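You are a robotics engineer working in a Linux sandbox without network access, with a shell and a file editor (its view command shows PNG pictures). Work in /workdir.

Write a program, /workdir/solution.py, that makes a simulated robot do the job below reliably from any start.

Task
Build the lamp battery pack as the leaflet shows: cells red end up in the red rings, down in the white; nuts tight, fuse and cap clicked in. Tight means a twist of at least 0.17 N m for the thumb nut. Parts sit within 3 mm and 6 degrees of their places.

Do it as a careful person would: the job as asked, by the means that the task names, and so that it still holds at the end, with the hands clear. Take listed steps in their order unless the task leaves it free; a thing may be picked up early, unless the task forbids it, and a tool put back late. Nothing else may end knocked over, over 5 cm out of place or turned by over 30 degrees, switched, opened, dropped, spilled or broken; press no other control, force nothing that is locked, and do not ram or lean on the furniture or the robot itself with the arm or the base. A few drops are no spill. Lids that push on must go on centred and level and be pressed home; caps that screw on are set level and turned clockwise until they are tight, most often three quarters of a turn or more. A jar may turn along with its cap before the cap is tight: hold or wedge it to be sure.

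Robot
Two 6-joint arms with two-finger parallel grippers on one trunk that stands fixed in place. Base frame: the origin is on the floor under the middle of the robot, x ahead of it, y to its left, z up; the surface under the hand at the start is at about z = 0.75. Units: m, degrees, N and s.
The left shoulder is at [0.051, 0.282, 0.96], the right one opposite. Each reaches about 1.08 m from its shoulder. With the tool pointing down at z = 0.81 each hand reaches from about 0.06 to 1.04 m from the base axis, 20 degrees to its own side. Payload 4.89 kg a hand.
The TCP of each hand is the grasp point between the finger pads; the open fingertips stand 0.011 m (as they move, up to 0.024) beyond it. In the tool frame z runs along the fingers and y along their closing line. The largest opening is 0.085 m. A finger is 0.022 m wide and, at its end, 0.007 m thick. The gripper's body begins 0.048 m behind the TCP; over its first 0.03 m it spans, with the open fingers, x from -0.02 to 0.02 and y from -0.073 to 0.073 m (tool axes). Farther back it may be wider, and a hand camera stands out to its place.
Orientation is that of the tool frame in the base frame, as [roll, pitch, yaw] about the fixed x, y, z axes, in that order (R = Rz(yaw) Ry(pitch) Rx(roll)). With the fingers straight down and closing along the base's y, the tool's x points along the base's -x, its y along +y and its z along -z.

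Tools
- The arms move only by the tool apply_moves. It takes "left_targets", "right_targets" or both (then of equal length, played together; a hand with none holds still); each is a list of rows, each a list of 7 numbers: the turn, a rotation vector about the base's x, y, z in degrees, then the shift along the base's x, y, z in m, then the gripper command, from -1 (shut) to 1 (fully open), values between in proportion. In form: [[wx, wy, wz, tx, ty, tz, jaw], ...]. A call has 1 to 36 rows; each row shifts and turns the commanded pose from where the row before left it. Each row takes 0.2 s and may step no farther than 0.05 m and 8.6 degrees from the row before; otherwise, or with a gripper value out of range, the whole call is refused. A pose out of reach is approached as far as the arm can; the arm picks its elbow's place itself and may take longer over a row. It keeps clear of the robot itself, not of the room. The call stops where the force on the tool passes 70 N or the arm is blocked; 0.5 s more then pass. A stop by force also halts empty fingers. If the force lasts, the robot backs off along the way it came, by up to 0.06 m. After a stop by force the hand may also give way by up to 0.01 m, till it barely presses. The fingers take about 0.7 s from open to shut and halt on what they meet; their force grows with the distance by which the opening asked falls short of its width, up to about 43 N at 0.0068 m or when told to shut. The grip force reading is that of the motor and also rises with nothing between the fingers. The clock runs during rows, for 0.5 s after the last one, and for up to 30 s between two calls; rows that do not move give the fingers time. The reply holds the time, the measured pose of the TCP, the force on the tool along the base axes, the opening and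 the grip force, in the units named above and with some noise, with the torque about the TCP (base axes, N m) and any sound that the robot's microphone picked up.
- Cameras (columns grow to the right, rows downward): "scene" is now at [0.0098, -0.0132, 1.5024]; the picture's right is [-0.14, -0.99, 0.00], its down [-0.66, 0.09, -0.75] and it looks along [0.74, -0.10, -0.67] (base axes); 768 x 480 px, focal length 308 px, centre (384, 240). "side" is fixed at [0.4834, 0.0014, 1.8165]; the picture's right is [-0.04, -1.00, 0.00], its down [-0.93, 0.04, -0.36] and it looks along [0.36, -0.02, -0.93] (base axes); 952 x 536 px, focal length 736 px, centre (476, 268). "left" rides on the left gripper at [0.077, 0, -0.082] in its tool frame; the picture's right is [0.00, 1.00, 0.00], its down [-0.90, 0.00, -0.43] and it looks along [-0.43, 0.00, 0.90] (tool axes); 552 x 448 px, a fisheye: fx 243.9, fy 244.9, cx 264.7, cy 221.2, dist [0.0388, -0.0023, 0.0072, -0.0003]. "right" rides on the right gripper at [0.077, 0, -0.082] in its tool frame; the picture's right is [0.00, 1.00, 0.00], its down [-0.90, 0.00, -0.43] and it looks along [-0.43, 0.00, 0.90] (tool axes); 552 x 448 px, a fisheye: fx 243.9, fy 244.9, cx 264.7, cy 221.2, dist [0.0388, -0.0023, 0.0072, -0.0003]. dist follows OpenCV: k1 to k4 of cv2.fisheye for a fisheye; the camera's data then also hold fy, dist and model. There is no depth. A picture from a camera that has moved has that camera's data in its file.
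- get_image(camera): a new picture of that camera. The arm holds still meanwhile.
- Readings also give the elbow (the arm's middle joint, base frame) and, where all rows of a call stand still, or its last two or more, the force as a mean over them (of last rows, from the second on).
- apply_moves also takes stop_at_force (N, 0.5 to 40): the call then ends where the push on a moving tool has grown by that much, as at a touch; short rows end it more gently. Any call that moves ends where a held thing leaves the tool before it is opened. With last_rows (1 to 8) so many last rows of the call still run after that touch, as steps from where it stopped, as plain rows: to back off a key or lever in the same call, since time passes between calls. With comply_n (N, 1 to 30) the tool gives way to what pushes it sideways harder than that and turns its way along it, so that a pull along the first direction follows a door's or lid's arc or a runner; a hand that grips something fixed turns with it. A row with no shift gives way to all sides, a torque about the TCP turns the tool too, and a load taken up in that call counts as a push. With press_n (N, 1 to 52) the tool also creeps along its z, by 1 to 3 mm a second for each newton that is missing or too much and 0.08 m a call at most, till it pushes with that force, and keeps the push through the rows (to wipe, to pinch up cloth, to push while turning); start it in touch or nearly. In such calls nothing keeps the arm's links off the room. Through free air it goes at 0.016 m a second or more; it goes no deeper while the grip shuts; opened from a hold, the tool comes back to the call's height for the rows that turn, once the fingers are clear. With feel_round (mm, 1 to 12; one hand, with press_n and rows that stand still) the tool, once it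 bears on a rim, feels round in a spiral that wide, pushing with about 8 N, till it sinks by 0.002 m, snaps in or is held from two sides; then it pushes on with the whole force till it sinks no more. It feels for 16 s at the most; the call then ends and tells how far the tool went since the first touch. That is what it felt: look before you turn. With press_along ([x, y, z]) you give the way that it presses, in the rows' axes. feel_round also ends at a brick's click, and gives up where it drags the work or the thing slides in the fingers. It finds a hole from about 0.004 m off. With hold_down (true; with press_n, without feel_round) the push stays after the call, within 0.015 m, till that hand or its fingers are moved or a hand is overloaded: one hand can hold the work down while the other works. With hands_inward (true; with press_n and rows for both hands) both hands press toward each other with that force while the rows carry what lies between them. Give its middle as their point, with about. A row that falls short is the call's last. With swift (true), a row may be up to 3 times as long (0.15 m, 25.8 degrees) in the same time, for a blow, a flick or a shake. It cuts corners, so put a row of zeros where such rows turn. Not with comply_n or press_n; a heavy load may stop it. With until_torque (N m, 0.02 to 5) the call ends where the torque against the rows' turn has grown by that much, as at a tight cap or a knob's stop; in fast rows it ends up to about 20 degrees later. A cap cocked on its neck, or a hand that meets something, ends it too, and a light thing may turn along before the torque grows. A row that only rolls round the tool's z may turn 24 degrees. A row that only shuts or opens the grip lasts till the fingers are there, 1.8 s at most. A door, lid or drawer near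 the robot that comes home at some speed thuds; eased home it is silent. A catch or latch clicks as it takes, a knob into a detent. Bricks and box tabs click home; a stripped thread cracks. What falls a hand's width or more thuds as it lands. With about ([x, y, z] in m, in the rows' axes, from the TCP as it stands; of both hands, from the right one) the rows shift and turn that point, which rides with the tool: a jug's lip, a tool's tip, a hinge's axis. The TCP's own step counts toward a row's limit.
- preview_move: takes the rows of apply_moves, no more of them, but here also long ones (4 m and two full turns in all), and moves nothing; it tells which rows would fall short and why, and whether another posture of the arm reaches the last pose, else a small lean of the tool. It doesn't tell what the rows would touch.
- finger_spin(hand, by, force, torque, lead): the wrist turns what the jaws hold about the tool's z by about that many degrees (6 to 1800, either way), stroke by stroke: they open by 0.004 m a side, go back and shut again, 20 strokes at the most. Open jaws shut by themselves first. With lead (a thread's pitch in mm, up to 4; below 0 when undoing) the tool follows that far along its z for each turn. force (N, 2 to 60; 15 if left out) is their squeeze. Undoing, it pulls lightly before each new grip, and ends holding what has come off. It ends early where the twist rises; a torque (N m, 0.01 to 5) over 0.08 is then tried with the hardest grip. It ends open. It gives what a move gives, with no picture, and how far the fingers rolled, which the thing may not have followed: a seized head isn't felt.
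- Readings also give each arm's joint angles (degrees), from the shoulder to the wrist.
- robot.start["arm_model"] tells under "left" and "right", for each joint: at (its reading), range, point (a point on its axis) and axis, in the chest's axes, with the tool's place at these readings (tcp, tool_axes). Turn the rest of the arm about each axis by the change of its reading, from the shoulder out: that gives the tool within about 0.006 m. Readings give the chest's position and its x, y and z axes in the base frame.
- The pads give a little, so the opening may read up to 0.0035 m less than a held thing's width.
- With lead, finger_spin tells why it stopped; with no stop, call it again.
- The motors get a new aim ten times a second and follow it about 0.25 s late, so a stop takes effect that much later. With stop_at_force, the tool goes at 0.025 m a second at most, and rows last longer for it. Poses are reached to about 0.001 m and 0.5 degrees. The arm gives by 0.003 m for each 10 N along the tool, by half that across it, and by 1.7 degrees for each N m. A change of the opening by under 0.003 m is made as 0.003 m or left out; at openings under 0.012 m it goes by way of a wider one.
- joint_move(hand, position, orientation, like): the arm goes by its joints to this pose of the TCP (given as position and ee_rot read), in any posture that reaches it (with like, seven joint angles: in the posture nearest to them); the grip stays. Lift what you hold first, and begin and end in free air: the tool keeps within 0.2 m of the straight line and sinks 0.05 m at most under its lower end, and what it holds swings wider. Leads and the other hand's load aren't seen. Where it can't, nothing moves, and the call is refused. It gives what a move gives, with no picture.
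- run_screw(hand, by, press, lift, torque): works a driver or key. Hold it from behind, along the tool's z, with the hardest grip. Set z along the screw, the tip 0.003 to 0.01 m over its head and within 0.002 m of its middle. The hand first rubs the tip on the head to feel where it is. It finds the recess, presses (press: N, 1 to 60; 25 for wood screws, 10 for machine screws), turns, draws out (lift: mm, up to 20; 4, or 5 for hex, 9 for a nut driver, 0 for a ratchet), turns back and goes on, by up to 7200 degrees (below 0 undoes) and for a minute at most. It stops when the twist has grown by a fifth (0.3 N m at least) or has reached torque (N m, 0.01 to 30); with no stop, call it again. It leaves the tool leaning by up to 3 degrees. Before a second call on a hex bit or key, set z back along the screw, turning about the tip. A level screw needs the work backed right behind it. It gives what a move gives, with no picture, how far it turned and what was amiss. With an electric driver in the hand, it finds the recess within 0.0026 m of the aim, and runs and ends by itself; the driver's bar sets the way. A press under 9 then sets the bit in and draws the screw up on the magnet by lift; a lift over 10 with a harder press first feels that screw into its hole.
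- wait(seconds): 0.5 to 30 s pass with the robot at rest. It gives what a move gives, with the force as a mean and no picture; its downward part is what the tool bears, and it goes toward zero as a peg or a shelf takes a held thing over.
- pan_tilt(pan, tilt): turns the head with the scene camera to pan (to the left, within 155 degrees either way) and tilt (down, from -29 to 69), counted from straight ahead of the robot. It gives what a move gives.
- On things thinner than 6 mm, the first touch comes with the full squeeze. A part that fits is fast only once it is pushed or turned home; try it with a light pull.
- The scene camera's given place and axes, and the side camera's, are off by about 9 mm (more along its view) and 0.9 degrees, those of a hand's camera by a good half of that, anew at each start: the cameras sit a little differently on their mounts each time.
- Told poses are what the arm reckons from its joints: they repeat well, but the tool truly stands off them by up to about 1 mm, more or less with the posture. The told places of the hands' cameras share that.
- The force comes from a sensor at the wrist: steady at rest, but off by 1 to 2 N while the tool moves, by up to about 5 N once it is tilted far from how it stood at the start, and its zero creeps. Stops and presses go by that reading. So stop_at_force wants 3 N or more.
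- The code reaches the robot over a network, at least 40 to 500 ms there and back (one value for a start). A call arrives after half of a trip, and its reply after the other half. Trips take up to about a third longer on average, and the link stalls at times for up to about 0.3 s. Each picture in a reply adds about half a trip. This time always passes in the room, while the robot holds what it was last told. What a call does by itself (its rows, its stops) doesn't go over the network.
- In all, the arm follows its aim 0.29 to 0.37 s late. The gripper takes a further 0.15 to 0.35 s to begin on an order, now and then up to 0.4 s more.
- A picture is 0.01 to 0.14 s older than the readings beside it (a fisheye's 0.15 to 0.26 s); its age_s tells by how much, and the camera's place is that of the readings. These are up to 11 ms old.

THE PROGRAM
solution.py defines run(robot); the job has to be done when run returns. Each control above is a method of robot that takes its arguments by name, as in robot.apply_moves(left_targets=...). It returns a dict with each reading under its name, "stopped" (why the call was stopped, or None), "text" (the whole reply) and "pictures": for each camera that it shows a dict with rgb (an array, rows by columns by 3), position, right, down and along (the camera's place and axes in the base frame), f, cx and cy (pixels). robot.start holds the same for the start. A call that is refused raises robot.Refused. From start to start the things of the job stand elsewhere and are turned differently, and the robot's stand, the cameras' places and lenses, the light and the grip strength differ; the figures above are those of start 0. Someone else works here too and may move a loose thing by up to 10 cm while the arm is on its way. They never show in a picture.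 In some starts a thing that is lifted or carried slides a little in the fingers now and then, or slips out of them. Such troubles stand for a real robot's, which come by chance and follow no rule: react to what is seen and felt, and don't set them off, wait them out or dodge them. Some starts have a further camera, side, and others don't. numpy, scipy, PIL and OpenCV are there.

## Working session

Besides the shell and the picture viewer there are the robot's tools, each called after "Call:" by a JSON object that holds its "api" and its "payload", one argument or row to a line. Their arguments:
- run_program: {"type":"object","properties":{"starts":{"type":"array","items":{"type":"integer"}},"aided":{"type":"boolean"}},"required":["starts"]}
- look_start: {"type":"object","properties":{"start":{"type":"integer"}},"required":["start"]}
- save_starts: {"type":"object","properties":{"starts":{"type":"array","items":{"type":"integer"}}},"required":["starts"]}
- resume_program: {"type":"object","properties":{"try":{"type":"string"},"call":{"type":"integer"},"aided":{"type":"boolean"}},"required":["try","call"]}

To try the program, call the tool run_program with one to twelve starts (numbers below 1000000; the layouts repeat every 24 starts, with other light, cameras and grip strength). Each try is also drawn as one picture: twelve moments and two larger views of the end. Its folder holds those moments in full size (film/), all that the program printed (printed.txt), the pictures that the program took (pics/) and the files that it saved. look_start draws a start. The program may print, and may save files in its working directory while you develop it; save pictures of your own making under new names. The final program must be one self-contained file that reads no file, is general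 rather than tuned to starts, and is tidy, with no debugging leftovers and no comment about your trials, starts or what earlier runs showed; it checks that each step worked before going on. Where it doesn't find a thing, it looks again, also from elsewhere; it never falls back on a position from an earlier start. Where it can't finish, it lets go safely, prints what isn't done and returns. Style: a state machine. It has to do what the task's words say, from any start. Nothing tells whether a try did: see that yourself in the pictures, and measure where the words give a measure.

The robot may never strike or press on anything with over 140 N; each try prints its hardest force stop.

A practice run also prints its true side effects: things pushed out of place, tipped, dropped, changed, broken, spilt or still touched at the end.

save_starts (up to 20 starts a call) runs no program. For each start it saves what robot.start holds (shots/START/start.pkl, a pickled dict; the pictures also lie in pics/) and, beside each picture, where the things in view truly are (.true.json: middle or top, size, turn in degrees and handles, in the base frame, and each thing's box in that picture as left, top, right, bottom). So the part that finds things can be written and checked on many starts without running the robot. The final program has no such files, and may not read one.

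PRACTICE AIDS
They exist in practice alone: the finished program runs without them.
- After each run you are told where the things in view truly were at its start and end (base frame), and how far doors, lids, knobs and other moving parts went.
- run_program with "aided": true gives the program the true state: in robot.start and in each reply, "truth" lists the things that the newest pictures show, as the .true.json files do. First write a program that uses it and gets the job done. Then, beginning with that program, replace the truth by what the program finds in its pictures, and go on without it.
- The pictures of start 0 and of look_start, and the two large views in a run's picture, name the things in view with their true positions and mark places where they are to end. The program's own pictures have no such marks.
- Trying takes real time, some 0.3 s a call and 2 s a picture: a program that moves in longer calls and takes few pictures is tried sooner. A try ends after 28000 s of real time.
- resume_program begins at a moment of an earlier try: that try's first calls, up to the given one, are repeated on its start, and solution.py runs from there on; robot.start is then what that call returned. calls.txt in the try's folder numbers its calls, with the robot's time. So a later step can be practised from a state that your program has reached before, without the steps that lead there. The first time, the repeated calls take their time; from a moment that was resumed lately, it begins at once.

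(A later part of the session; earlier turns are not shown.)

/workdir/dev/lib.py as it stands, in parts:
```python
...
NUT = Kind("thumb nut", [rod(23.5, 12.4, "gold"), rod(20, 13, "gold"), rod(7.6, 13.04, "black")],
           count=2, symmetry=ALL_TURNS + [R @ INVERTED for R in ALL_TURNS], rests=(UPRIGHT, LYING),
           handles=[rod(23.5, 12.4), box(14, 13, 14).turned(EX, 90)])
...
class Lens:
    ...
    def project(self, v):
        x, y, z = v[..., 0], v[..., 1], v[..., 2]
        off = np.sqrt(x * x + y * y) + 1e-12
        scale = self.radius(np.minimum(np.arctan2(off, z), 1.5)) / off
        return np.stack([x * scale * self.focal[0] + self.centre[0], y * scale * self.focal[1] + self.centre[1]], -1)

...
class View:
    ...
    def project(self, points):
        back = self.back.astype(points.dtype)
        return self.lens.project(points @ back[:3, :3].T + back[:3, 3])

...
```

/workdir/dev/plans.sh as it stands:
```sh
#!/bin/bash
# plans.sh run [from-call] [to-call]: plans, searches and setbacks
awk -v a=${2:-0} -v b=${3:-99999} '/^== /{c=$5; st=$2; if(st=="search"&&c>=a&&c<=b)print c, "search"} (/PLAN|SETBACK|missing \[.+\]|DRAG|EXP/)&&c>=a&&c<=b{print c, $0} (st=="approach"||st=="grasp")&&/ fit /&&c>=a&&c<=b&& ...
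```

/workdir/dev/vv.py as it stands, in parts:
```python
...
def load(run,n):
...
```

Call:
{"api": "run_program", "payload": {
  "starts": [45,24,31,33,35,38,40,41,42,43,44,46],
  "aided": true
}}

```text
start 45: the program ran to its end; ended at 2112 s after 686 calls; force stops 0; side effects: none; picture: runs/018_start45/film.png
truly, at the start (base frame, m): battery cell middle [0.961, -0.006, 0.794], turned -86.0 degrees; battery cell middle [0.915, 0.125, 0.798], turned -90.0 degrees; battery cell middle [0.992, 0.159, 0.794], turned 143.0 degrees; battery cell middle [0.915, 0.225, 0.798], turned -90.0 degrees; battery cell middle [0.8, 0.076, 0.794], turned -31.0 degrees; battery cell middle [0.855, 0.125, 0.798], turned -90.0 degrees; battery cell middle [0.856, 0.27, 0.794], turned 0.0 degrees; battery cell middle [0.855, 0.175, 0.798], turned -90.0 degrees; circuit board middle [0.75, 0.091, 0.794], turned -90.0 degrees; contact plate middle [0.75, -0.33, 0.779], turned -90.0 degrees; pack cover middle [0.91, -0.38, 0.81], turned -90.0 degrees; plug fuse middle [0.779, -0.106, 0.77], turned -156.0 degrees; thumb nut middle [0.76, -0.168, 0.768], turned 114.0 degrees; thumb nut middle [0.894, -0.505, 0.768], turned 58.0 degrees; socket cap middle [0.75, 0.25, 0.777], turned -90.0 degrees
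truly, at the end (base frame, m): battery cell middle [0.82, -0.123, 0.8], turned -86.0 degrees; battery cell middle [0.82, -0.147, 0.8], turned -164.0 degrees; battery cell middle [0.82, -0.074, 0.8], turned 158.0 degrees; battery cell middle [0.862, -0.146, 0.8], turned -164.0 degrees; battery cell middle [0.861, -0.122, 0.8], turned -46.0 degrees; battery cell middle [0.82, -0.098, 0.8], turned -165.0 degrees; battery cell middle [0.862, -0.074, 0.8], turned -45.0 degrees; battery cell middle [0.862, -0.098, 0.8], turned -30.0 degrees; circuit board middle [0.84, -0.03, 0.796], turned -90.0 degrees; contact plate middle [0.84, -0.11, 0.84], turned 90.0 degrees; pack cover middle [0.841, -0.111, 0.822], turned -90.0 degrees; plug fuse middle [0.841, -0.19, 0.792], turned -90.0 degrees; thumb nut middle [0.84, -0.05, 0.86], turned 118.0 degrees; thumb nut middle [0.841, -0.17, 0.86], turned 78.0 degrees; socket cap middle [0.841, -0.111, 0.872], turned -120.0 degrees
Setback in grasp: the fingers met something on their way down to the fuse
Setback in grasp: the fingers met something on their way down to the fuse
Setback in grasp: the fingers met something on their way down to the fuse
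Setback in grasp: the fingers met something on their way down to the fuse
Setback in grasp: the fingers met something on their way down to the fuse
The pack is complete.

start 24: the program ran to its end; ended at 1569 s after 443 calls; force stops 0; side effects: none; picture: runs/018_start24/film.png
truly, at the start (base frame, m): battery cell middle [0.901, -0.186, 0.794], turned 45.0 degrees; battery cell middle [0.915, 0.175, 0.798], turned -90.0 degrees; battery cell middle [0.984, 0.229, 0.794], turned 121.0 degrees; battery cell middle [0.915, 0.275, 0.798], turned -90.0 degrees; battery cell middle [0.871, 0.08, 0.794], turned -113.0 degrees; battery cell middle [0.855, 0.175, 0.798], turned -90.0 degrees; battery cell middle [0.871, 0.345, 0.794], turned 72.0 degrees; battery cell middle [0.855, 0.225, 0.798], turned -90.0 degrees; circuit board middle [0.75, 0.141, 0.794], turned -90.0 degrees; contact plate middle [0.75, -0.28, 0.779], turned -90.0 degrees; pack cover middle [0.907, -0.382, 0.81], turned -127.0 degrees; plug fuse middle [0.741, 0.189, 0.765], turned -23.0 degrees; thumb nut middle [0.758, -0.097, 0.768], turned 17.0 degrees; thumb nut middle [0.783, -0.479, 0.763], turned 180.0 degrees; socket cap middle [0.75, 0.3, 0.777], turned -90.0 degrees; battery project board middle [0.84, -0.06, 0.765], turned -90.0 degrees
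truly, at the end (base frame, m): battery cell middle [0.861, -0.072, 0.8], turned 60.0 degrees; battery cell middle [0.819, -0.096, 0.8], turned -170.0 degrees; battery cell middle [0.819, -0.072, 0.8], turned 92.0 degrees; battery cell middle [0.861, -0.096, 0.8], turned 180.0 degrees; battery cell middle [0.819, -0.024, 0.8], turned -68.0 degrees; battery cell middle [0.819, -0.048, 0.8], turned -168.0 degrees; battery cell middle [0.861, -0.024, 0.8], turned 27.0 degrees; battery cell middle [0.86, -0.048, 0.8], turned 179.0 degrees; circuit board middle [0.84, 0.02, 0.796], turned -90.0 degrees; contact plate middle [0.839, -0.06, 0.84], turned -90.0 degrees; pack cover middle [0.84, -0.06, 0.822], turned -90.0 degrees; plug fuse middle [0.84, -0.14, 0.792], turned -90.0 degrees; thumb nut middle [0.839, -0.12, 0.86], turned 11.0 degrees; thumb nut middle [0.84, -0.001, 0.86], turned 123.0 degrees; socket cap middle [0.75, 0.3, 0.777], turned -90.0 degrees
Setback in carry: the thumb nut has left the right hand
Setback in tighten: the thumb nut does not get tight
Setback in choose: no way to fit a thumb nut
Setback in choose: no way to fit a thumb nut
Setback in choose: no way to fit a thumb nut
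Setback in choose: no way to fit a thumb nut
Setback in choose: no way to fit a thumb nut
Setback in choose: no way to fit a thumb nut
Setback in choose: no way to fit a thumb nut
Setback in choose: no way to fit a thumb nut
Setback in choose: no way to fit a thumb nut
Not done: thumb nut, socket cap

start 31: the program ran to its end; ended at 1854 s after 676 calls; force stops 4, the hardest at 70 N; side effects: none; picture: runs/018_start31/film.png
truly, at the start (base frame, m): battery cell middle [0.953, 0.118, 0.794], turned -79.0 degrees; battery cell middle [0.915, 0.225, 0.798], turned -90.0 degrees; battery cell middle [0.972, 0.304, 0.794], turned 129.0 degrees; battery cell middle [0.915, 0.325, 0.798], turned -90.0 degrees; battery cell middle [0.81, 0.164, 0.794], turned 167.0 degrees; battery cell middle [0.855, 0.225, 0.798], turned -90.0 degrees; battery cell middle [0.895, 0.365, 0.794], turned -128.0 degrees; battery cell middle [0.855, 0.275, 0.798], turned -90.0 degrees; circuit board middle [0.75, 0.191, 0.794], turned -90.0 degrees; contact plate middle [0.75, -0.23, 0.779], turned -90.0 degrees; pack cover middle [0.972, -0.333, 0.81], turned -140.0 degrees; plug fuse middle [0.773, 0.263, 0.765], turned 16.0 degrees; thumb nut middle [0.614, -0.261, 0.756], turned -37.0 degrees; thumb nut middle [0.785, -0.389, 0.768], turned 119.0 degrees; socket cap middle [0.75, 0.35, 0.777], turned -90.0 degrees
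truly, at the end (base frame, m): battery cell middle [0.82, -0.021, 0.8], turned -74.0 degrees; battery cell middle [0.82, -0.045, 0.8], turned -179.0 degrees; battery cell middle [0.861, -0.021, 0.8], turned 69.0 degrees; battery cell middle [0.861, -0.045, 0.8], turned 173.0 degrees; battery cell middle [0.82, 0.027, 0.8], turned -139.0 degrees; battery cell middle [0.82, 0.003, 0.8], turned -180.0 degrees; battery cell middle [0.862, 0.027, 0.8], turned -153.0 degrees; battery cell middle [0.862, 0.003, 0.8], turned 170.0 degrees; circuit board middle [0.841, 0.071, 0.796], turned -90.0 degrees; contact plate middle [0.84, -0.009, 0.84], turned -90.0 degrees; pack cover middle [0.841, -0.009, 0.822], turned -90.0 degrees; plug fuse middle [0.841, -0.089, 0.792], turned -90.0 degrees; thumb nut middle [0.788, -0.052, 0.776], turned -9.0 degrees; thumb nut middle [0.841, -0.069, 0.86], turned 123.0 degrees; socket cap middle [0.75, 0.35, 0.777], turned -90.0 degrees
Setback in grasp: the cell has left the left hand
Setback in carry: the thumb nut has left the left hand
Setback in choose: no way to fit a thumb nut
Setback in choose: no way to fit a thumb nut
Setback in choose: no way to fit a thumb nut
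Setback in choose: no way to fit a thumb nut
Setback in choose: no way to fit a thumb nut
Setback in choose: no way to fit a thumb nut
Setback in choose: no way to fit a thumb nut
Setback in choose: no way to fit a thumb nut
Setback in choose: no way to fit a thumb nut
Setback in choose: no way to fit a thumb nut
Setback in choose: no way to fit a thumb nut
Not done: thumb nut, socket cap

start 33: the program ran to its end; ended at 1468 s after 485 calls; force stops 0; side effects: none; picture: runs/018_start33/film.png
truly, at the start (base frame, m): battery cell middle [0.983, -0.094, 0.794], turned 53.0 degrees; battery cell middle [0.915, 0.125, 0.798], turned -90.0 degrees; battery cell middle [1.057, 0.142, 0.759], turned 64.0 degrees; battery cell middle [0.915, 0.225, 0.798], turned -90.0 degrees; battery cell middle [0.863, 0.021, 0.794], turned 47.0 degrees; battery cell middle [0.855, 0.125, 0.798], turned -90.0 degrees; battery cell middle [0.79, 0.259, 0.794], turned -54.0 degrees; battery cell middle [0.855, 0.175, 0.798], turned -90.0 degrees; circuit board middle [0.75, 0.091, 0.794], turned -90.0 degrees; contact plate middle [0.75, -0.33, 0.779], turned -90.0 degrees; pack cover middle [0.936, -0.405, 0.81], turned 89.0 degrees; plug fuse middle [0.685, 0.181, 0.765], turned 134.0 degrees; thumb nut middle [0.707, -0.17, 0.768], turned -40.0 degrees; thumb nut middle [0.78, -0.537, 0.762], turned 179.0 degrees; socket cap middle [0.75, 0.25, 0.777], turned -90.0 degrees; cell holder middle [0.84, -0.11, 0.814], turned -90.0 degrees
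truly, at the end (base frame, m): battery cell middle [0.819, -0.121, 0.8], turned 37.0 degrees; battery cell middle [0.818, -0.145, 0.8], turned -167.0 degrees; battery cell middle [0.861, -0.074, 0.8], turned 138.0 degrees; battery cell middle [0.86, -0.146, 0.8], turned -166.0 degrees; battery cell middle [0.82, -0.073, 0.8], turned 76.0 degrees; battery cell middle [0.819, -0.097, 0.8], turned -165.0 degrees; battery cell middle [0.861, -0.122, 0.8], turned -100.0 degrees; battery cell middle [0.861, -0.097, 0.8], turned -32.0 degrees; circuit board middle [0.841, -0.029, 0.796], turned -90.0 degrees; contact plate middle [0.84, -0.109, 0.84], turned 89.0 degrees; pack cover middle [0.84, -0.109, 0.822], turned 89.0 degrees; plug fuse middle [0.839, -0.189, 0.792], turned -90.0 degrees; thumb nut middle [0.84, -0.049, 0.86], turned -53.0 degrees; thumb nut middle [0.839, -0.169, 0.86], turned -134.0 degrees; socket cap middle [0.84, -0.109, 0.872], turned -119.0 degrees
The pack is complete.

start 35: the program ran to its end; ended at 1332 s after 519 calls; force stops 1, the hardest at 70 N; side effects: none; picture: runs/018_start35/film.png
truly, at the start (base frame, m): battery cell middle [0.976, -0.02, 0.794], turned -38.0 degrees; battery cell middle [0.915, 0.075, 0.798], turned -90.0 degrees; battery cell middle [0.962, 0.125, 0.794], turned -103.0 degrees; battery cell middle [0.915, 0.175, 0.798], turned -90.0 degrees; battery cell middle [0.844, -0.041, 0.794], turned 81.0 degrees; battery cell middle [0.855, 0.075, 0.798], turned -90.0 degrees; battery cell middle [0.802, 0.193, 0.794], turned 4.0 degrees; battery cell middle [0.855, 0.125, 0.798], turned -90.0 degrees; circuit board middle [0.75, 0.041, 0.794], turned -90.0 degrees; contact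 plate middle [0.75, -0.38, 0.779], turned -90.0 degrees; pack cover middle [0.91, -0.43, 0.81], turned -90.0 degrees; plug fuse middle [0.651, -0.126, 0.753], turned 59.0 degrees; thumb nut middle [0.726, -0.584, 0.762], turned 0.0 degrees; thumb nut middle [0.81, -0.483, 0.768], turned -114.0 degrees; socket cap middle [0.75, 0.2, 0.777], turned -90.0 degrees; cell holder middle [0.84, -0.16, 0.814], turned -90.0 degrees
truly, at the end (base frame, m): battery cell middle [0.819, -0.123, 0.8], turned -53.0 degrees; battery cell middle [0.862, -0.147, 0.8], turned -31.0 degrees; battery cell middle [0.82, -0.172, 0.8], turned -118.0 degrees; battery cell middle [0.82, -0.196, 0.8], turned -164.0 degrees; battery cell middle [0.861, -0.171, 0.8], turned 67.0 degrees; battery cell middle [0.82, -0.147, 0.8], turned -31.0 degrees; battery cell middle [0.861, -0.124, 0.8], turned 50.0 degrees; battery cell middle [0.862, -0.196, 0.8], turned 150.0 degrees; circuit board middle [0.84, -0.08, 0.796], turned -90.0 degrees; contact plate middle [0.75, -0.38, 0.779], turned -90.0 degrees; pack cover middle [0.91, -0.43, 0.81], turned -90.0 degrees; plug fuse middle [0.849, -0.232, 0.791], turned -161.0 degrees; thumb nut middle [0.726, -0.584, 0.762], turned 0.0 degrees; thumb nut middle [0.81, -0.483, 0.768], turned -114.0 degrees; socket cap middle [0.75, 0.2, 0.777], turned -90.0 degrees
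Setback in grasp: the circuit board is not between the fingers
Setback in choose: no way to fit a fuse
Setback in choose: no way to fit a fuse
Setback in choose: no way to fit a fuse
Setback in choose: no way to fit a fuse
Setback in choose: no way to fit a fuse
Setback in choose: no way to fit a fuse
Setback in choose: no way to fit a fuse
Setback in choose: no way to fit a fuse
Setback in choose: no way to fit a fuse
Setback in choose: no way to fit a fuse
Setback in choose: no way to fit a fuse
Not done: fuse, contact plate, cover, thumb nut, thumb nut, socket cap

start 38: the program ran to its end; ended at 1630 s after 543 calls; force stops 0; side effects: none; picture: runs/018_start38/film.png
truly, at the start (base frame, m): battery cell middle [1.003, 0.002, 0.794], turned 176.0 degrees; battery cell middle [0.915, 0.225, 0.798], turned -90.0 degrees; battery cell middle [0.915, 0.275, 0.798], turned -90.0 degrees; battery cell middle [0.915, 0.325, 0.798], turned -90.0 degrees; battery cell middle [0.868, 0.149, 0.794], turned 18.0 degrees; battery cell middle [0.855, 0.225, 0.798], turned -90.0 degrees; battery cell middle [0.785, 0.308, 0.794], turned -42.0 degrees; battery cell middle [0.855, 0.275, 0.798], turned -90.0 degrees; circuit board middle [0.75, 0.191, 0.794], turned -90.0 degrees; contact plate middle [0.75, -0.23, 0.779], turned -90.0 degrees; pack cover middle [0.873, -0.417, 0.81], turned 152.0 degrees; plug fuse middle [0.688, 0.123, 0.765], turned 177.0 degrees; thumb nut middle [0.703, -0.092, 0.768], turned -102.0 degrees; thumb nut middle [0.831, -0.297, 0.768], turned -13.0 degrees; socket cap middle [0.75, 0.35, 0.777], turned -90.0 degrees; cell holder middle [0.84, -0.01, 0.814], turned -90.0 degrees
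truly, at the end (base frame, m): battery cell middle [0.819, 0.026, 0.8], turned -169.0 degrees; battery cell middle [0.818, -0.046, 0.8], turned -180.0 degrees; battery cell middle [0.86, 0.026, 0.8], turned -120.0 degrees; battery cell middle [0.86, 0.002, 0.8], turned -180.0 degrees; battery cell middle [0.818, -0.021, 0.8], turned 18.0 degrees; battery cell middle [0.86, -0.046, 0.8], turned 56.0 degrees; battery cell middle [0.86, -0.022, 0.8], turned -101.0 degrees; battery cell middle [0.818, 0.003, 0.8], turned -179.0 degrees; circuit board middle [0.839, 0.07, 0.796], turned -90.0 degrees; contact plate middle [0.839, -0.01, 0.84], turned -90.0 degrees; pack cover middle [0.839, -0.01, 0.822], turned -90.0 degrees; plug fuse middle [0.839, -0.09, 0.792], turned -89.0 degrees; thumb nut middle [0.839, 0.05, 0.86], turned -101.0 degrees; thumb nut middle [0.839, -0.07, 0.86], turned -14.0 degrees; socket cap middle [0.839, -0.01, 0.872], turned -120.0 degrees
Setback in carry: the cell has left the left hand
Setback in carry: the contact plate has left the right hand
The pack is complete.

start 40: the program ran to its end; ended at 1358 s after 464 calls; force stops 0; side effects: none; picture: runs/018_start40/film.png
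truly, at the start (base frame, m): battery cell middle [0.948, -0.163, 0.794], turned -158.0 degrees; battery cell middle [0.915, 0.075, 0.798], turned -90.0 degrees; battery cell middle [0.944, 0.111, 0.794], turned 141.0 degrees; battery cell middle [0.915, 0.175, 0.798], turned -90.0 degrees; battery cell middle [0.859, -0.034, 0.794], turned -143.0 degrees; battery cell middle [0.855, 0.075, 0.798], turned -90.0 degrees; battery cell middle [0.798, 0.218, 0.794], turned -85.0 degrees; battery cell middle [0.855, 0.125, 0.798], turned -90.0 degrees; circuit board middle [0.75, 0.041, 0.794], turned -90.0 degrees; contact plate middle [0.75, -0.38, 0.779], turned -90.0 degrees; pack cover middle [0.901, -0.384, 0.81], turned 6.0 degrees; plug fuse middle [0.705, 0.231, 0.765], turned 86.0 degrees; thumb nut middle [0.553, -0.272, 0.756], turned 159.0 degrees; thumb nut middle [0.81, -0.476, 0.768], turned 16.0 degrees; socket cap middle [0.75, 0.2, 0.777], turned -90.0 degrees
truly, at the end (base frame, m): battery cell middle [0.819, -0.125, 0.8], turned -158.0 degrees; battery cell middle [0.86, -0.149, 0.8], turned -30.0 degrees; battery cell middle [0.819, -0.173, 0.8], turned 125.0 degrees; battery cell middle [0.819, -0.197, 0.8], turned -165.0 degrees; battery cell middle [0.86, -0.173, 0.8], turned -143.0 degrees; battery cell middle [0.818, -0.148, 0.8], turned -30.0 degrees; battery cell middle [0.86, -0.124, 0.8], turned -25.0 degrees; battery cell middle [0.86, -0.197, 0.8], turned 148.0 degrees; circuit board middle [0.84, -0.08, 0.796], turned -90.0 degrees; contact plate middle [0.84, -0.16, 0.84], turned 90.0 degrees; pack cover middle [0.839, -0.161, 0.822], turned 90.0 degrees; plug fuse middle [0.84, -0.24, 0.792], turned -90.0 degrees; thumb nut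 middle [0.84, -0.1, 0.86], turned 162.0 degrees; thumb nut middle [0.839, -0.22, 0.86], turned 17.0 degrees; socket cap middle [0.839, -0.161, 0.872], turned -120.0 degrees
The pack is complete.

start 41: the program ran to its end; ended at 1787 s after 583 calls; force stops 0; side effects: none; picture: runs/018_start41/film.png
truly, at the start (base frame, m): battery cell middle [0.995, -0.253, 0.794], turned 102.0 degrees; battery cell middle [0.915, 0.075, 0.798], turned -90.0 degrees; battery cell middle [0.996, 0.141, 0.794], turned 65.0 degrees; battery cell middle [0.915, 0.175, 0.798], turned -90.0 degrees; battery cell middle [0.805, -0.017, 0.794], turned 19.0 degrees; battery cell middle [0.855, 0.075, 0.798], turned -90.0 degrees; battery cell middle [0.879, 0.304, 0.759], turned 155.0 degrees; battery cell middle [0.855, 0.125, 0.798], turned -90.0 degrees; circuit board middle [0.75, 0.041, 0.794], turned -90.0 degrees; contact plate middle [0.75, -0.38, 0.779], turned -90.0 degrees; pack cover middle [0.921, -0.539, 0.81], turned -163.0 degrees; plug fuse middle [0.653, -0.079, 0.753], turned -176.0 degrees; thumb nut middle [0.677, -0.245, 0.768], turned 146.0 degrees; thumb nut middle [0.965, -0.418, 0.768], turned -98.0 degrees; socket cap middle [0.75, 0.2, 0.777], turned -90.0 degrees; cell holder middle [0.84, -0.16, 0.814], turned -90.0 degrees
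truly, at the end (base frame, m): battery cell middle [0.819, -0.125, 0.8], turned 101.0 degrees; battery cell middle [0.861, -0.149, 0.8], turned -31.0 degrees; battery cell middle [0.819, -0.173, 0.8], turned 48.0 degrees; battery cell middle [0.819, -0.196, 0.8], turned -166.0 degrees; battery cell middle [0.862, -0.125, 0.8], turned -62.0 degrees; battery cell middle [0.819, -0.149, 0.8], turned -30.0 degrees; battery cell middle [0.861, -0.173, 0.8], turned 154.0 degrees; battery cell middle [0.861, -0.197, 0.8], turned 150.0 degrees; circuit board middle [0.84, -0.082, 0.796], turned -90.0 degrees; contact plate middle [0.84, -0.161, 0.84], turned 90.0 degrees; pack cover middle [0.84, -0.161, 0.822], turned -90.0 degrees; plug fuse middle [0.84, -0.241, 0.792], turned -90.0 degrees; thumb nut middle [0.84, -0.101, 0.86], turned 154.0 degrees; thumb nut middle [0.84, -0.221, 0.86], turned -106.0 degrees; socket cap middle [0.84, -0.161, 0.872], turned -120.0 degrees
truly, parts that move: garage door second panel turns from -150 (shut) to 150 (open) degrees: -0 at the start, -0 to -0 on the way, -0 at the end
Setback in carry: the cell has left the right hand
Setback in grasp: the fingers met something on their way down to the cell
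Setback in grasp: the fingers met something on their way down to the cell
Setback in grasp: the fingers met something on their way down to the cell
Setback in carry: the cell has left the right hand
The pack is complete.

start 42: the program ran to its end; ended at 2123 s after 731 calls; force stops 0; side effects: none; picture: runs/018_start42/film.png
truly, at the start (base frame, m): battery cell middle [0.923, 0.089, 0.794], turned -106.0 degrees; battery cell middle [0.915, 0.275, 0.798], turned -90.0 degrees; battery cell middle [1.014, 0.351, 0.782], turned -58.0 degrees; battery cell middle [0.915, 0.375, 0.798], turned -90.0 degrees; battery cell middle [0.832, 0.189, 0.794], turned 162.0 degrees; battery cell middle [0.855, 0.275, 0.798], turned -90.0 degrees; battery cell middle [0.861, 0.433, 0.794], turned 135.0 degrees; battery cell middle [0.855, 0.325, 0.798], turned -90.0 degrees; circuit board middle [0.75, 0.241, 0.794], turned -90.0 degrees; contact plate middle [0.75, -0.18, 0.779], turned -90.0 degrees; pack cover middle [0.945, -0.304, 0.81], turned 174.0 degrees; plug fuse middle [0.698, 0.032, 0.765], turned -124.0 degrees; thumb nut middle [0.657, -0.347, 0.756], turned -110.0 degrees; thumb nut middle [0.814, -0.248, 0.768], turned -85.0 degrees; socket cap middle [0.75, 0.4, 0.777], turned -90.0 degrees; cell holder middle [0.84, 0.04, 0.814], turned -90.0 degrees
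truly, at the end (base frame, m): battery cell middle [0.819, 0.03, 0.8], turned -106.0 degrees; battery cell middle [0.861, 0.054, 0.8], turned 180.0 degrees; battery cell middle [0.819, 0.077, 0.8], turned -58.0 degrees; battery cell middle [0.861, 0.005, 0.8], turned 180.0 degrees; battery cell middle [0.862, 0.077, 0.8], turned 132.0 degrees; battery cell middle [0.82, 0.054, 0.8], turned -180.0 degrees; battery cell middle [0.861, 0.029, 0.8], turned 135.0 degrees; battery cell middle [0.82, 0.006, 0.8], turned -180.0 degrees; circuit board middle [0.841, 0.122, 0.796], turned -90.0 degrees; contact plate middle [0.841, 0.042, 0.84], turned -90.0 degrees; pack cover middle [0.841, 0.041, 0.822], turned -90.0 degrees; plug fuse middle [0.84, -0.039, 0.792], turned 89.0 degrees; thumb nut middle [0.841, 0.101, 0.86], turned -89.0 degrees; thumb nut middle [0.84, -0.019, 0.86], turned -79.0 degrees; socket cap middle [0.841, 0.041, 0.872], turned -120.0 degrees
Setback in grasp: the fingers met something on their way down to the fuse
Setback in grasp: the fingers met something on their way down to the fuse
Setback in grasp: the fingers met something on their way down to the fuse
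Setback in grasp: the fingers met something on their way down to the fuse
Setback in grasp: the fingers met something on their way down to the fuse
Setback in grasp: the fingers met something on their way down to the fuse
The pack is complete.

start 43: the program ran to its end; ended at 1385 s after 468 calls; force stops 0; side effects: none; picture: runs/018_start43/film.png
truly, at the start (base frame, m): battery cell middle [0.945, 0.065, 0.794], turned -177.0 degrees; battery cell middle [0.915, 0.225, 0.798], turned -90.0 degrees; battery cell middle [0.962, 0.271, 0.794], turned 166.0 degrees; battery cell middle [0.915, 0.325, 0.798], turned -90.0 degrees; battery cell middle [0.881, 0.118, 0.794], turned 90.0 degrees; battery cell middle [0.855, 0.225, 0.798], turned -90.0 degrees; battery cell middle [0.895, 0.445, 0.759], turned 175.0 degrees; battery cell middle [0.855, 0.275, 0.798], turned -90.0 degrees; circuit board middle [0.75, 0.191, 0.794], turned -90.0 degrees; contact plate middle [0.75, -0.23, 0.779], turned -90.0 degrees; pack cover middle [0.916, -0.365, 0.81], turned -91.0 degrees; plug fuse middle [0.77, 0.115, 0.765], turned -126.0 degrees; thumb nut middle [0.68, -0.202, 0.768], turned 106.0 degrees; thumb nut middle [0.835, -0.265, 0.768], turned 56.0 degrees; socket cap middle [0.75, 0.35, 0.777], turned -90.0 degrees; cell holder middle [0.84, -0.01, 0.814], turned -90.0 degrees
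truly, at the end (base frame, m): battery cell middle [0.819, -0.021, 0.8], turned -177.0 degrees; battery cell middle [0.818, -0.046, 0.8], turned 180.0 degrees; battery cell middle [0.86, -0.022, 0.8], turned 105.0 degrees; battery cell middle [0.86, -0.046, 0.8], turned -180.0 degrees; battery cell middle [0.819, 0.027, 0.8], turned 138.0 degrees; battery cell middle [0.818, 0.003, 0.8], turned 179.0 degrees; battery cell middle [0.86, 0.026, 0.8], turned 85.0 degrees; battery cell middle [0.86, 0.002, 0.8], turned 180.0 degrees; circuit board middle [0.84, 0.071, 0.796], turned -90.0 degrees; contact plate middle [0.84, -0.01, 0.84], turned -90.0 degrees; pack cover middle [0.84, -0.009, 0.822], turned -90.0 degrees; plug fuse middle [0.839, -0.089, 0.792], turned -90.0 degrees; thumb nut middle [0.84, 0.051, 0.86], turned 129.0 degrees; thumb nut middle [0.839, -0.069, 0.86], turned 60.0 degrees; socket cap middle [0.84, -0.009, 0.872], turned -105.0 degrees
truly, parts that move: garage door second panel turns from -150 (shut) to 150 (open) degrees: -0 at the start, -0 to -0 on the way, -0 at the end
The pack is complete.

start 44: the program ran to its end; ended at 1360 s after 470 calls; force stops 0; side effects: none; picture: runs/018_start44/film.png
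truly, at the start (base frame, m): battery cell middle [0.929, -0.061, 0.794], turned 44.0 degrees; battery cell middle [0.915, 0.175, 0.798], turned -90.0 degrees; battery cell middle [0.915, 0.225, 0.798], turned -90.0 degrees; battery cell middle [0.915, 0.275, 0.798], turned -90.0 degrees; battery cell middle [0.802, 0.129, 0.794], turned 128.0 degrees; battery cell middle [0.855, 0.175, 0.798], turned -90.0 degrees; battery cell middle [0.81, 0.321, 0.794], turned -167.0 degrees; battery cell middle [0.855, 0.225, 0.798], turned -90.0 degrees; circuit board middle [0.75, 0.141, 0.794], turned -90.0 degrees; contact plate middle [0.75, -0.28, 0.779], turned -90.0 degrees; pack cover middle [0.902, -0.4, 0.81], turned -108.0 degrees; plug fuse middle [0.708, 0.275, 0.765], turned -49.0 degrees; thumb nut middle [0.615, -0.207, 0.756], turned -104.0 degrees; thumb nut middle [0.785, -0.4, 0.768], turned -90.0 degrees; socket cap middle [0.75, 0.3, 0.777], turned -90.0 degrees; cell holder middle [0.84, -0.06, 0.814], turned -90.0 degrees
truly, at the end (base frame, m): battery cell middle [0.819, -0.024, 0.8], turned 44.0 degrees; battery cell middle [0.819, -0.096, 0.8], turned 180.0 degrees; battery cell middle [0.861, -0.072, 0.8], turned -135.0 degrees; battery cell middle [0.86, -0.096, 0.8], turned 179.0 degrees; battery cell middle [0.819, -0.072, 0.8], turned 114.0 degrees; battery cell middle [0.819, -0.048, 0.8], turned -166.0 degrees; battery cell middle [0.861, -0.024, 0.8], turned 148.0 degrees; battery cell middle [0.861, -0.048, 0.8], turned -180.0 degrees; circuit board middle [0.84, 0.02, 0.796], turned -90.0 degrees; contact plate middle [0.839, -0.059, 0.84], turned -90.0 degrees; pack cover middle [0.84, -0.06, 0.822], turned -90.0 degrees; plug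 fuse middle [0.84, -0.14, 0.792], turned -90.0 degrees; thumb nut middle [0.84, -0.12, 0.86], turned -114.0 degrees; thumb nut middle [0.84, 0.0, 0.86], turned -66.0 degrees; socket cap middle [0.84, -0.06, 0.872], turned -120.0 degrees
Setback in carry: the circuit board has left the left hand
The pack is complete.

start 46: the program ran to its end; ended at 1362 s after 429 calls; force stops 0; side effects: none; picture: runs/018_start46/film.png
truly, at the start (base frame, m): battery cell middle [0.95, 0.05, 0.794], turned -24.0 degrees; battery cell middle [0.915, 0.175, 0.798], turned -90.0 degrees; battery cell middle [0.965, 0.219, 0.794], turned -2.0 degrees; battery cell middle [0.915, 0.275, 0.798], turned -90.0 degrees; battery cell middle [0.87, 0.097, 0.794], turned 104.0 degrees; battery cell middle [0.855, 0.175, 0.798], turned -90.0 degrees; battery cell middle [0.893, 0.312, 0.794], turned 105.0 degrees; battery cell middle [0.855, 0.225, 0.798], turned -90.0 degrees; circuit board middle [0.75, 0.141, 0.794], turned -90.0 degrees; contact plate middle [0.75, -0.28, 0.779], turned -90.0 degrees; pack cover middle [0.894, -0.429, 0.81], turned 78.0 degrees; plug fuse middle [0.662, 0.333, 0.753], turned 47.0 degrees; thumb nut middle [0.757, -0.183, 0.768], turned 77.0 degrees; thumb nut middle [0.931, -0.286, 0.768], turned 43.0 degrees; socket cap middle [0.75, 0.3, 0.777], turned -90.0 degrees; cell holder middle [0.84, -0.06, 0.814], turned -90.0 degrees
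truly, at the end (base frame, m): battery cell middle [0.818, -0.071, 0.8], turned -39.0 degrees; battery cell middle [0.819, -0.096, 0.8], turned -179.0 degrees; battery cell middle [0.861, -0.071, 0.8], turned -47.0 degrees; battery cell middle [0.86, -0.095, 0.8], turned 179.0 degrees; battery cell middle [0.818, -0.023, 0.8], turned 149.0 degrees; battery cell middle [0.819, -0.047, 0.8], turned -166.0 degrees; battery cell middle [0.861, -0.023, 0.8], turned 60.0 degrees; battery cell middle [0.86, -0.047, 0.8], turned -180.0 degrees; circuit board middle [0.839, 0.021, 0.796], turned -90.0 degrees; contact plate middle [0.839, -0.059, 0.84], turned -90.0 degrees; pack cover middle [0.839, -0.059, 0.822], turned 90.0 degrees; plug fuse middle [0.84, -0.139, 0.792], turned -90.0 degrees; thumb nut middle [0.839, -0.119, 0.86], turned 82.0 degrees; thumb nut middle [0.839, 0.001, 0.86], turned 48.0 degrees; socket cap middle [0.839, -0.059, 0.872], turned -120.0 degrees
The pack is complete.
```

```bash
cd /workdir; dev/plans.sh 018_start24 330 | cut -c1-140 | uniq -f1 | head -20; awk '/^== tighten/{n++} n>=1' runs/018_start24/dev.log | grep -v "look$" | cut -c1-230 | sed 's/  */ /g' | head -70
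```

```text
335 PLAN thumb nut right [-82. -36 -20. ] -> [0 -59 77] seat cost 2 tilts [0, 0] camera -165 hold [0. 0. 19]
367 PLAN thumb nut right [-57. -419 -26] -> [-0 60 78. ] seat cost 2 tilts [36, 7] camera -165 hold [2 0. -19]
377 !! SETBACK the thumb nut has left the right hand
380 search
390 PLAN thumb nut right [-32 -195 -20] -> [-0 60 78. ] seat cost 2 tilts [0, 0] camera -165 hold [0. 0. -19.]
411 !! SETBACK the thumb nut does not get tight
428 search
441 !! SETBACK no way to fit a thumb nut
== tighten at call 355 t822
 356 t825 r rows9 [ -1.2 -59.1 123.3] F [ 0.4 0.1 -0.1] w34.0 
 fit cover met 0.99 [-0.3 0.7 25.8] moved [-0.3 0.7 -0.2] [ 0. 0. -0.4] err [ 0.7 0.7 -0.2] truetilt 0 yaw -90.0
 358 t826 r rows2 [ -0.1 -59.2 119.4] F [0. 0.1 0.2] w34.0 
 359 t828 r rows7 {'sf': 5} [ -1. -59.1 94. ] F [-0.1 0.5 0.1] w34.0 
stopped: None keys {'stopped': None, 'fingers rolled': 1040.0, 'strokes': 7} torque [-0.02, -0.02, 0.02]
 360 t892 r rows0 {'hand': 'right', 'by': 1800, 'torque': 0.3, 'lead': 1.0} [ -1.1 -59.7 91.3] F [-0.2 0.2 -0.1] w35.1 ['fingers rolled: 1040.0', 'strokes: 7']
 361 t894 r rows2 [ -1.1 -59.6 94.5] F [ 0. -0.1 -0.5] w32.3 
stopped: None keys {'stopped': None, 'fingers rolled': 900.0, 'strokes': 6} torque [-0.05, -0.02, 0.01]
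 362 t956 r rows0 {'hand': 'right', 'by': 1800, 'torque': 0.3, 'lead': 1.0} [ -0.4 -60. 91.9] F [-0.1 0.5 -0.4] w35.1 ['fingers rolled: 900.0', 'strokes: 6']
 363 t958 r rows2 [ -0.2 -59.9 94.2] F [-0.2 0.5 -0.3] w32.3 
stopped: the twist at the wrist rose to the torque asked for keys {'stopped': 'the twist at the wrist rose to the torque asked for', 'fingers rolled': 302.0, 'strokes': 6} torque [0.02, 0.02, -0.01]
 364 t1007 r rows0 {'hand': 'right', 'by': 1800, 'torque': 0.3, 'lead': 1.0} [ -0.9 -59.9 92.8] F [0.2 0. 0. ] w35.6 ['fingers rolled: 302.0', 'strokes: 6', 'stopped: the twist at the wrist rose to the torque asked for']
 365 t1009 r rows1 [ -0.9 -59.9 92.8] F [0. 0.2 0.2] w32.3 
 366 t1010 r rows5 [ -0.7 -59.8 123. ] F [ 0. 0. -0.3] w32.3 
== verify at call 366 t1010
 fit cover met 1.00 [-0.6 0.3 25.5] moved [-0.6 0.3 -0.5] [ 0. 0. -0.5] err [ 0.4 0.3 -0.5] truetilt 0 yaw -90.0
 fit thumb nut met 0.57 [ -1.1 -59.6 72.1] moved [0. 0.2 0.1] [ 0.4 -0.5 -0. ] err [-0.1 0.4 0.1] truetilt 0 yaw 11.0
== choose at call 367 t1010
 PLAN thumb nut right [ -57. -419.2 -26.7] -> [-0.1 60.3 78. ] seat cost 2.5 tilts [36, 7] camera -165 hold [ 2.5 0. -19.4]
== approach at call 367 t1010
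 368 t1019 r rows35 [ -57.2 -430.8 44.1] F [-0.4 -0.3 0.3] w32.3 
 370 t1024 r rows18 [ -57.2 -430.5 33.8] F [-0.5 0.1 0.1] w32.3 
 fit thumb nut met 0.81 [ -56.8 -419.7 -25.2] moved [ 0.2 -0.5 1.5] [-4.9 1.2 1.1] err [ 0.2 -0.7 -0.2] truetilt 40 yaw 180.0
 fit thumb nut met 0.82 [ -56.8 -419.8 -25.1] moved [ 0. -0.1 0.1] [ 0.1 -0.3 -0.2] err [ 0.2 -0.8 -0.1] truetilt 40 yaw 180.0
 fit thumb nut met 0.80 [ -56.6 -420. -26.8] moved [ 0.1 -0.2 -1.6] [ 0.2 -0. -0. ] err [ 0.4 -1. -1.8] truetilt 40 yaw 180.0
== grasp at call 371 t1024
 372 t1026 r rows2 [ -56.1 -430.2 36.6] F [-0.4 0. 0.3] w32.3 
 373 t1029 r rows12 {'sf': 5} [ -56.4 -430.3 -9. ] F [-0.2 0.2 0.6] w32.3 
 fit thumb nut met 0.85 [ -56.5 -420.1 -26.7] moved [ 0.2 -0.3 -1.6] [0.2 0.1 0. ] err [ 0.5 -1.1 -1.7] truetilt 40 yaw 180.0
 fit thumb nut met 0.79 [ -56.6 -419.8 -25.2] moved [ 0.1 -0.1 -0.1] [ 0.6 -0.2 -0.2] err [ 0.4 -0.8 -0.2] truetilt 40 yaw 180.0
 375 t1031 r rows2 [ -56.5 -430.7 -8.9] F [-0.3 0.1 0.4] w32.3 
 376 t1032 r rows1 [ -56.5 -430.6 -9. ] F [-0.1 -0.1 0.6] w23.9 
 377 t1034 r rows6 [ -56.6 -430.2 26.3] F [-0.3 0. -0.5] w23.9 
== carry at call 377 t1034
 track thumb nut met 0.90 [ -56.7 -419.5 7.3] moved [ 0.2 -0.1 -2.8] [-0. -0.1 -0. ] err [ 0.3 -0.5 -2.7] truetilt 40 yaw 180.0
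 379 t1039 r rows27 [ 13.4 -167.2 126.5] F [-0.2 0. 0.4] w0.0 ['heard: thud', 'stopped in row 17 (right hand): the held thing left the tool']
!! SETBACK the thumb nut has left the right hand
== recover at call 379 t1039
 380 t1040 r rows3 [ 13.6 -167.1 126.3] F [-0.2 0. 0. ] w0.0 
== choose at call 380 t1040
== search at call 380 t1040
 381 t1046 r rows26 [ 13.1 -163.3 164.1] F [-0.4 0.4 -0.3] w85.3 
 383 t1051 r rows20 [ -15.7 -212.5 154.7] F [0. 0.3 0.3] w85.3 
 385 t1055 r rows14 [ -11.2 -169. 162.2] F [ 0.2 -0.4 -0.5] w85.3 
 387 t1059 r rows14 [ -35.7 -133.4 155.1] F [ 0.4 0.5 -0.2] w85.3 
 389 t1063 r rows14 [ 12.9 -163.2 164.5] F [-0.2 0.5 0.4] w85.3 
 missing []
== choose at call 390 t1063
 PLAN thumb nut right [ -32.6 -195.3 -20.5] -> [-0.1 60.3 78. ] seat cost 2.5 tilts [0, 0] camera -165 hold [ 0. 0. -19.]
== approach at call 390 t1063
 391 t1069 r rows14 [ -32.1 -195.3 53.2] F [0.2 0. 0.4] w33.6 
 393 t1074 r rows18 [ -32.3 -195. 43.8] F [0.2 0.5 0.3] w33.6 
 fit thumb nut met 0.87 [ -32.4 -195.5 -19.4] moved [ 0.2 -0.2 1. ] [-0.1 -0.1 -0. ] err [-0.4 0.5 0.6] truetilt 180 yaw -89.0
 fit thumb nut met 0.92 [ -32.3 -195.5 -19.7] moved [ 0.3 -0.3 0.8] [-1.6 -2.4 -0. ] err [-0.3 0.5 0.3] truetilt 180 yaw -89.0
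 fit thumb nut met 0.87 [ -32.3 -195.5 -19.5] moved [-0. 0.1 0.2] [ 0.5 0.9 -0. ] err [-0.3 0.5 0.5] truetilt 180 yaw -89.0
 fit thumb nut met 0.89 [ -31.6 -195.3 -19.9] moved [ 0.7 0.1 -0.5] [ 0.1 -0.1 0. ] err [0.4 0.7 0.1] truetilt 180 yaw -89.0
== grasp at call 394 t1074
 395 t1076 r rows2 [ -32.2 -195.8 43.9] F [-0.1 0.3 0. ] w33.6 
 396 t1079 r rows12 {'sf': 5} [ -31.9 -196.1 0. ] F [-0.3 -0.1 0.1] w33.6 
 fit thumb nut met 0.93 [ -31.7 -195.2 -20.3] moved [ 0.6 0.3 -0.9] [ 0. -0.4 0. ] err [ 0.3 0.8 -0.3] truetilt 180 yaw -89.0
 fit thumb nut met 0.87 [ -32.3 -195.4 -19.6] moved [ 0.1 0.1 -0.2] [-0. -0.1 0. ] err [-0.3 0.6 0.4] truetilt 180 yaw -89.0
 398 t1080 r rows2 [ -33.1 -194.8 -1.2] F [-0.1 -0.1 0.2] w33.6 
 399 t1082 r rows1 [ -33.1 -194.9 -1.1] F [-0.1 -0.1 0.3] w23.9 
 400 t1084 r rows6 [ -32.5 -194.7 34.3] F [ 0. 0.2 -0.5] w23.9 
== carry at call 400 t1084
 track thumb nut met 0.90 [ -31.3 -194.5 15. ] moved [ 0.4 0.3 -0.8] [-0. 0. -0.] err [ 0.7 0.5 -1. ] truetilt 180 yaw -89.0
 402 t1089 r rows17 [ -1.4 59.5 133.6] F [-0.3 0. -0.2] w23.9 
== insert at call 402 t1089
 track thumb nut met 0.59 [ -0.9 59.9 115. ] moved [-0.1 0.2 -0.1] [-0.1 0.1 0. ] err [ 0.1 -0.1 0. ] truetilt 179 yaw -74.0
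```

```bash
cd /workdir && awk '/^== insert at call 402/{p=1} /^== search at call 428/{p=0} p' runs/018_start24/dev.log | grep -v "look$\|^stopped" | sed -e "s/{'hand.*1.0}/SPIN/" | cut -c1-170 | sed 's/  */ /g' | tail -n +5; grep -h "nut.*truetilt 1[678]" runs/01[3-8]_*/dev.log | wc -l;  grep -l "nut.*truetilt 1[678]" runs/01[0-8]_*/dev.log
```

```text
 405 t1092 r rows6 {'sf': 5} [ -0.6 60.5 109.6] F [0. 0.4 0. ] w23.9 h19.0 
 track thumb nut met 0.55 [ 0.2 60.9 90.7] moved [ 0. 0.2 -0.4] [-0.1 -0. -0. ] err [ 0.2 -0.1 -0.3] truetilt 180 yaw -74.0
 fit cover met 0.97 [-0.4 0.4 25.4] moved [-0.4 0.4 -0.6] [ 0. 0. -0.4] err [ 0.6 0.4 -0.6] truetilt 0 yaw -90.0
 407 t1094 r rows2 [ -0.5 59.7 107.8] F [ 0. 0. -0.2] w23.9 h17.0 
 408 t1097 r rows10 {'sf': 5} [-0.8 59.5 93.9] F [-0.1 0.3 -0.1] w23.7 h3.1 
== release at call 408 t1097
 409 t1098 r rows1 [-0.8 59.6 93.9] F [-0.1 0.5 0.2] w33.6 
 410 t1100 r rows5 [ -0.4 59.6 123.7] F [-0.1 0.1 -0.5] w33.6 
== verify at call 410 t1100
 fit cover met 1.00 [-0.2 0.3 25.3] moved [-0.2 0.3 -0.7] [ 0. 0. -0.4] err [ 0.8 0.3 -0.7] truetilt 0 yaw -90.0
 fit thumb nut met 0.79 [-0.5 59.9 72.8] moved [-0.7 -0.4 -3.5] [0. 0.2 0. ] err [-0.5 -0.1 0.8] truetilt 180 yaw -63.0
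== choose at call 411 t1100
== tighten at call 411 t1100
 412 t1103 r rows9 [ 0.3 59.9 123.5] F [ 0.1 0.3 -0.3] w33.6 
 fit cover met 1.00 [-0.3 0.5 25.5] moved [-0.3 0.5 -0.5] [ 0. 0. -0.4] err [ 0.7 0.5 -0.5] truetilt 0 yaw -90.0
 414 t1105 r rows2 [ 0.2 61. 119.5] F [ 0.2 -0.1 0.2] w33.6 
 415 t1107 r rows7 {'sf': 5} [ 0.2 59.7 93.1] F [0. 0. 0.3] w33.6 
 416 t1172 r rows0 SPIN [-0.2 59.6 92.3] F [-0.3 -0.2 -0.1] w36.4 ['fingers rolled: 1060.0', 'strokes: 7']
 417 t1173 r rows2 [-0.2 59.7 93.3] F [-0.5 0.6 0.2] w33.6 
 418 t1237 r rows0 SPIN [-0.5 60. 92.9] F [-0.6 0.1 -0.2] w35.1 ['fingers rolled: 900.0', 'strokes: 6']
 419 t1238 r rows2 [-0.5 60. 92.9] F [-0.5 0.1 -0.3] w32.3 
 420 t1299 r rows0 SPIN [-0.4 59.4 94.3] F [-0.5 0.3 0.1] w35.1 ['fingers rolled: 900.0', 'strokes: 6']
 421 t1361 r rows0 SPIN [ 0. 59.6 95.3] F [-0.1 -0.3 -0.2] w35.1 ['fingers rolled: 900.0', 'strokes: 6']
 422 t1363 r rows2 [ 0.1 59.8 93.3] F [-0.1 -0.2 0.2] w32.3 
 423 t1426 r rows0 SPIN [ 0.1 59.7 93.2] F [0. 0.1 0.2] w35.1 ['fingers rolled: 900.0', 'strokes: 6']
 424 t1427 r rows2 [ 0.1 59.7 93.2] F [0. 0. 0.2] w35.1 
 425 t1489 r rows0 SPIN [-0.1 59.7 92.9] F [ 0.3 -0.2 -0.1] w35.1 ['fingers rolled: 900.0', 'strokes: 6']
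 426 t1491 r rows2 [-0.1 59.7 92.9] F [ 0.1 -0.2 0.2] w35.1 
 427 t1492 r rows1 [-0.1 59.7 92.9] F [ 0.1 -0.1 -0.1] w35.1 
 428 t1494 r rows5 [ -0.1 59.5 123.5] F [ 0.1 0.2 -0.1] w32.3 
!! SETBACK the thumb nut does not get tight
== recover at call 428 t1494
== choose at call 428 t1494
24
runs/015_start15/dev.log
runs/018_start24/dev.log
```

```bash
cd /workdir && grep -n "nut.*truetilt 1[678]\|stopped: \|SETBACK\|PLAN thumb" runs/015_start15/dev.log | cut -c1-150 | sed 's/  */ /g' | head -20; tail -2 runs/015_start15/printed.txt; for r in runs/01[3-8]_*; do awk -v r=$r '/PLAN thumb/{p=1} /PLAN socket/{p=0} p&&/^== insert/{i=1} /^== release/{if(i)printf "%s ", last; i=0} i&&/sf/{match($0,/h[-0-9.]+/); last=substr($0,RSTART,RLENGTH) ($0~/TOUCH/?"T":"")} END{printf "| "}' $r/dev.log; done; echo; awk '/PLAN thumb/{p=1} p&&/look$/{printf "%s ",$1}' runs/018_start24/dev.log
```

```text
652: PLAN thumb nut right [ -41.6 -400.7 -19.5] -> [ 0.4 -60. 77.3] seat cost 2.0 tilts [0, 0] camera -165 hold [ 0. 0. 19.2]
709:stopped: None keys {'stopped': None, 'fingers rolled': 1040.0, 'strokes': 7} torque [-0.05, -0.23, 0.01]
712:stopped: None keys {'stopped': None, 'fingers rolled': 900.0, 'strokes': 6} torque [-0.12, -0.17, -0.02]
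715:stopped: the twist at the wrist rose to the torque asked for keys {'stopped': 'the twist at the wrist rose to the torque asked for', 'fingers roll
716: 393 t1038 r rows0 {'hand': 'right', 'by': 1800, 'torque': 0.3, 'lead': 1.0} [ 0.3 -61. 94. ] F [-1.6 0.7 0.1] w35.7 ['fingers rolled: 203.
724:!! SETBACK the thumb nut is not seen in its seat
740: PLAN thumb nut right [-126.2 -420.2 -25.4] -> [ -4.3 -61.5 78.1] seat cost 4.3 tilts [59, 45] camera -165 hold [-14.4 0. 14.4]
751: PLAN thumb nut right [-126. -421. -26.3] -> [ -4.3 -61.5 78.1] seat cost 3.8 tilts [52, 37] camera -165 hold [-13.6 0. 15.2]
880:!! SETBACK the thumb nut does not go into its seat
898: PLAN thumb nut right [-239.4 58.7 -28.8] -> [ -6.1 -61.7 76.3] seat cost 4.8 tilts [30, 60] camera -165 hold [ 18.8 0. -12.6]
1027:!! SETBACK the thumb nut does not go into its seat
1045: PLAN thumb nut left [-239.7 58.5 -26.9] -> [ -6.2 -63.8 79.1] seat cost 3.7 tilts [60, 30] camera 150 hold [-12.4 0. 15.4]
1075: track thumb nut met 0.54 [ -6.4 -63.7 114. ] moved [-0.3 -0. -0.6] [-0.2 -0.2 0. ] err [ 1.6 -0.7 -0. ] truetilt 179 yaw -15.0
1081: track thumb nut met 0.40 [ -4.8 -61.8 92.7] moved [-0.2 -0.1 -0.6] [ 0. 0.1 -0. ] err [ 2.2 0.2 -0.3] truetilt 180 yaw -15.0
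1110: track thumb nut met 0.58 [ -3.6 -61.2 115. ] moved [-0.2 -0. -0.7] [-0.1 -0.1 -0. ] err [ 1.4 -0.2 -0. ] truetilt 180 yaw -15.0
1116: track thumb nut met 0.40 [ -3.2 -62.2 93.5] moved [-0. -0.1 -0.7] [ 0.1 0. -0. ] err [ 1.8 -0.2 -0.5] truetilt 180 yaw -15.0
1145: track thumb nut met 0.53 [ -0.7 -62. 116.2] moved [-0.2 -0.1 -0.8] [-0.1 -0.1 0. ] err [ 1.3 -0. -0.8] truetilt 180 yaw -15.0
1151: track thumb nut met 0.41 [ -3.1 -62.3 94.1] moved [-0.1 -0.1 -0.8] [-0. 0.1 -0. ] err [ 2.9 -0.3 -0.9] truetilt 180 yaw -15.0
1179:!! SETBACK the thumb nut does not go into its seat
1186: track thumb nut met 0.57 [ -0.8 -63.5 146.7] moved [-0.1 -0. -1. ] [-0.1 -0.2 -0. ] err [ 2.2 -0.5 -0.3] truetilt 180 yaw -15.0
RuntimeError: dev: too long

| | | | | | | | | | h6.1T h5.4 | h6.3T h6.2T | h6.3T h3.0 | h7.3T h6.5T | h6.0T T T T T | | | h7.4T h6.0T | | h6.2T h-0.8T h-0.5T h5.6 h5.6T | h5.6T h5.6 | h6.7T h6.4T | | | | h5.7T h5.9T | | h5.6 h5.7T | | h6.2T h5.4 | h6.3T h5.5T | h6.0T h5.5T | h6.3T h4.9T | h5.8T h5.2 | | h5.9T h3.1 | h5.8T | h5.3T h5.8T | | h5.1 h5.6T | h6.2T h5.3T | h5.8T h5.5T | h5.4T h6.2T | h5.4T h5.3T | h5.3 h5.7T | h6.3T h6.0T | h5.3T h5.7 | 
337 339 342 346 348 350 355 357 367 369 371 374 378 382 384 386 388 390 392 394 397 401 403 406 411 413 433 435 437 439 441 awk: fatal: cannot open file `runs/014_start11/dev.log' for reading: No such file or directory
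```

```bash
cd /workdir/dev && export OMP_NUM_THREADS=1 OPENBLAS_NUM_THREADS=1 && cat > t_tmp.py <<'E'
from vv import *
ims=[]
for n in (339,342,346,355,371,374,394,397,401,411,406,378):
    v=load('018_start24',n); p=v.part if v.part is not None and v.part.kind is NUT else [q for q in v.fitted if q.kind is NUT][-1 if n>400 else 0]
    c=v.project(p.position); r=int(0.018/np.linalg.norm(p.position-v.eye)*245)
    im=cv2.getRectSubPix(v.rgb,(2*r+1,2*r+1),(float(c[0]),float(c[1]))); ims.append(cv2.resize(im,(300,300),interpolation=cv2.INTER_CUBIC))
cv2.imwrite('/tmp/vv.png',np.vstack([np.hstack(ims[i:i+6]) for i in (0,6)])[...,::-1])
E
python3 t_tmp.py
```

```text
(no output)
```

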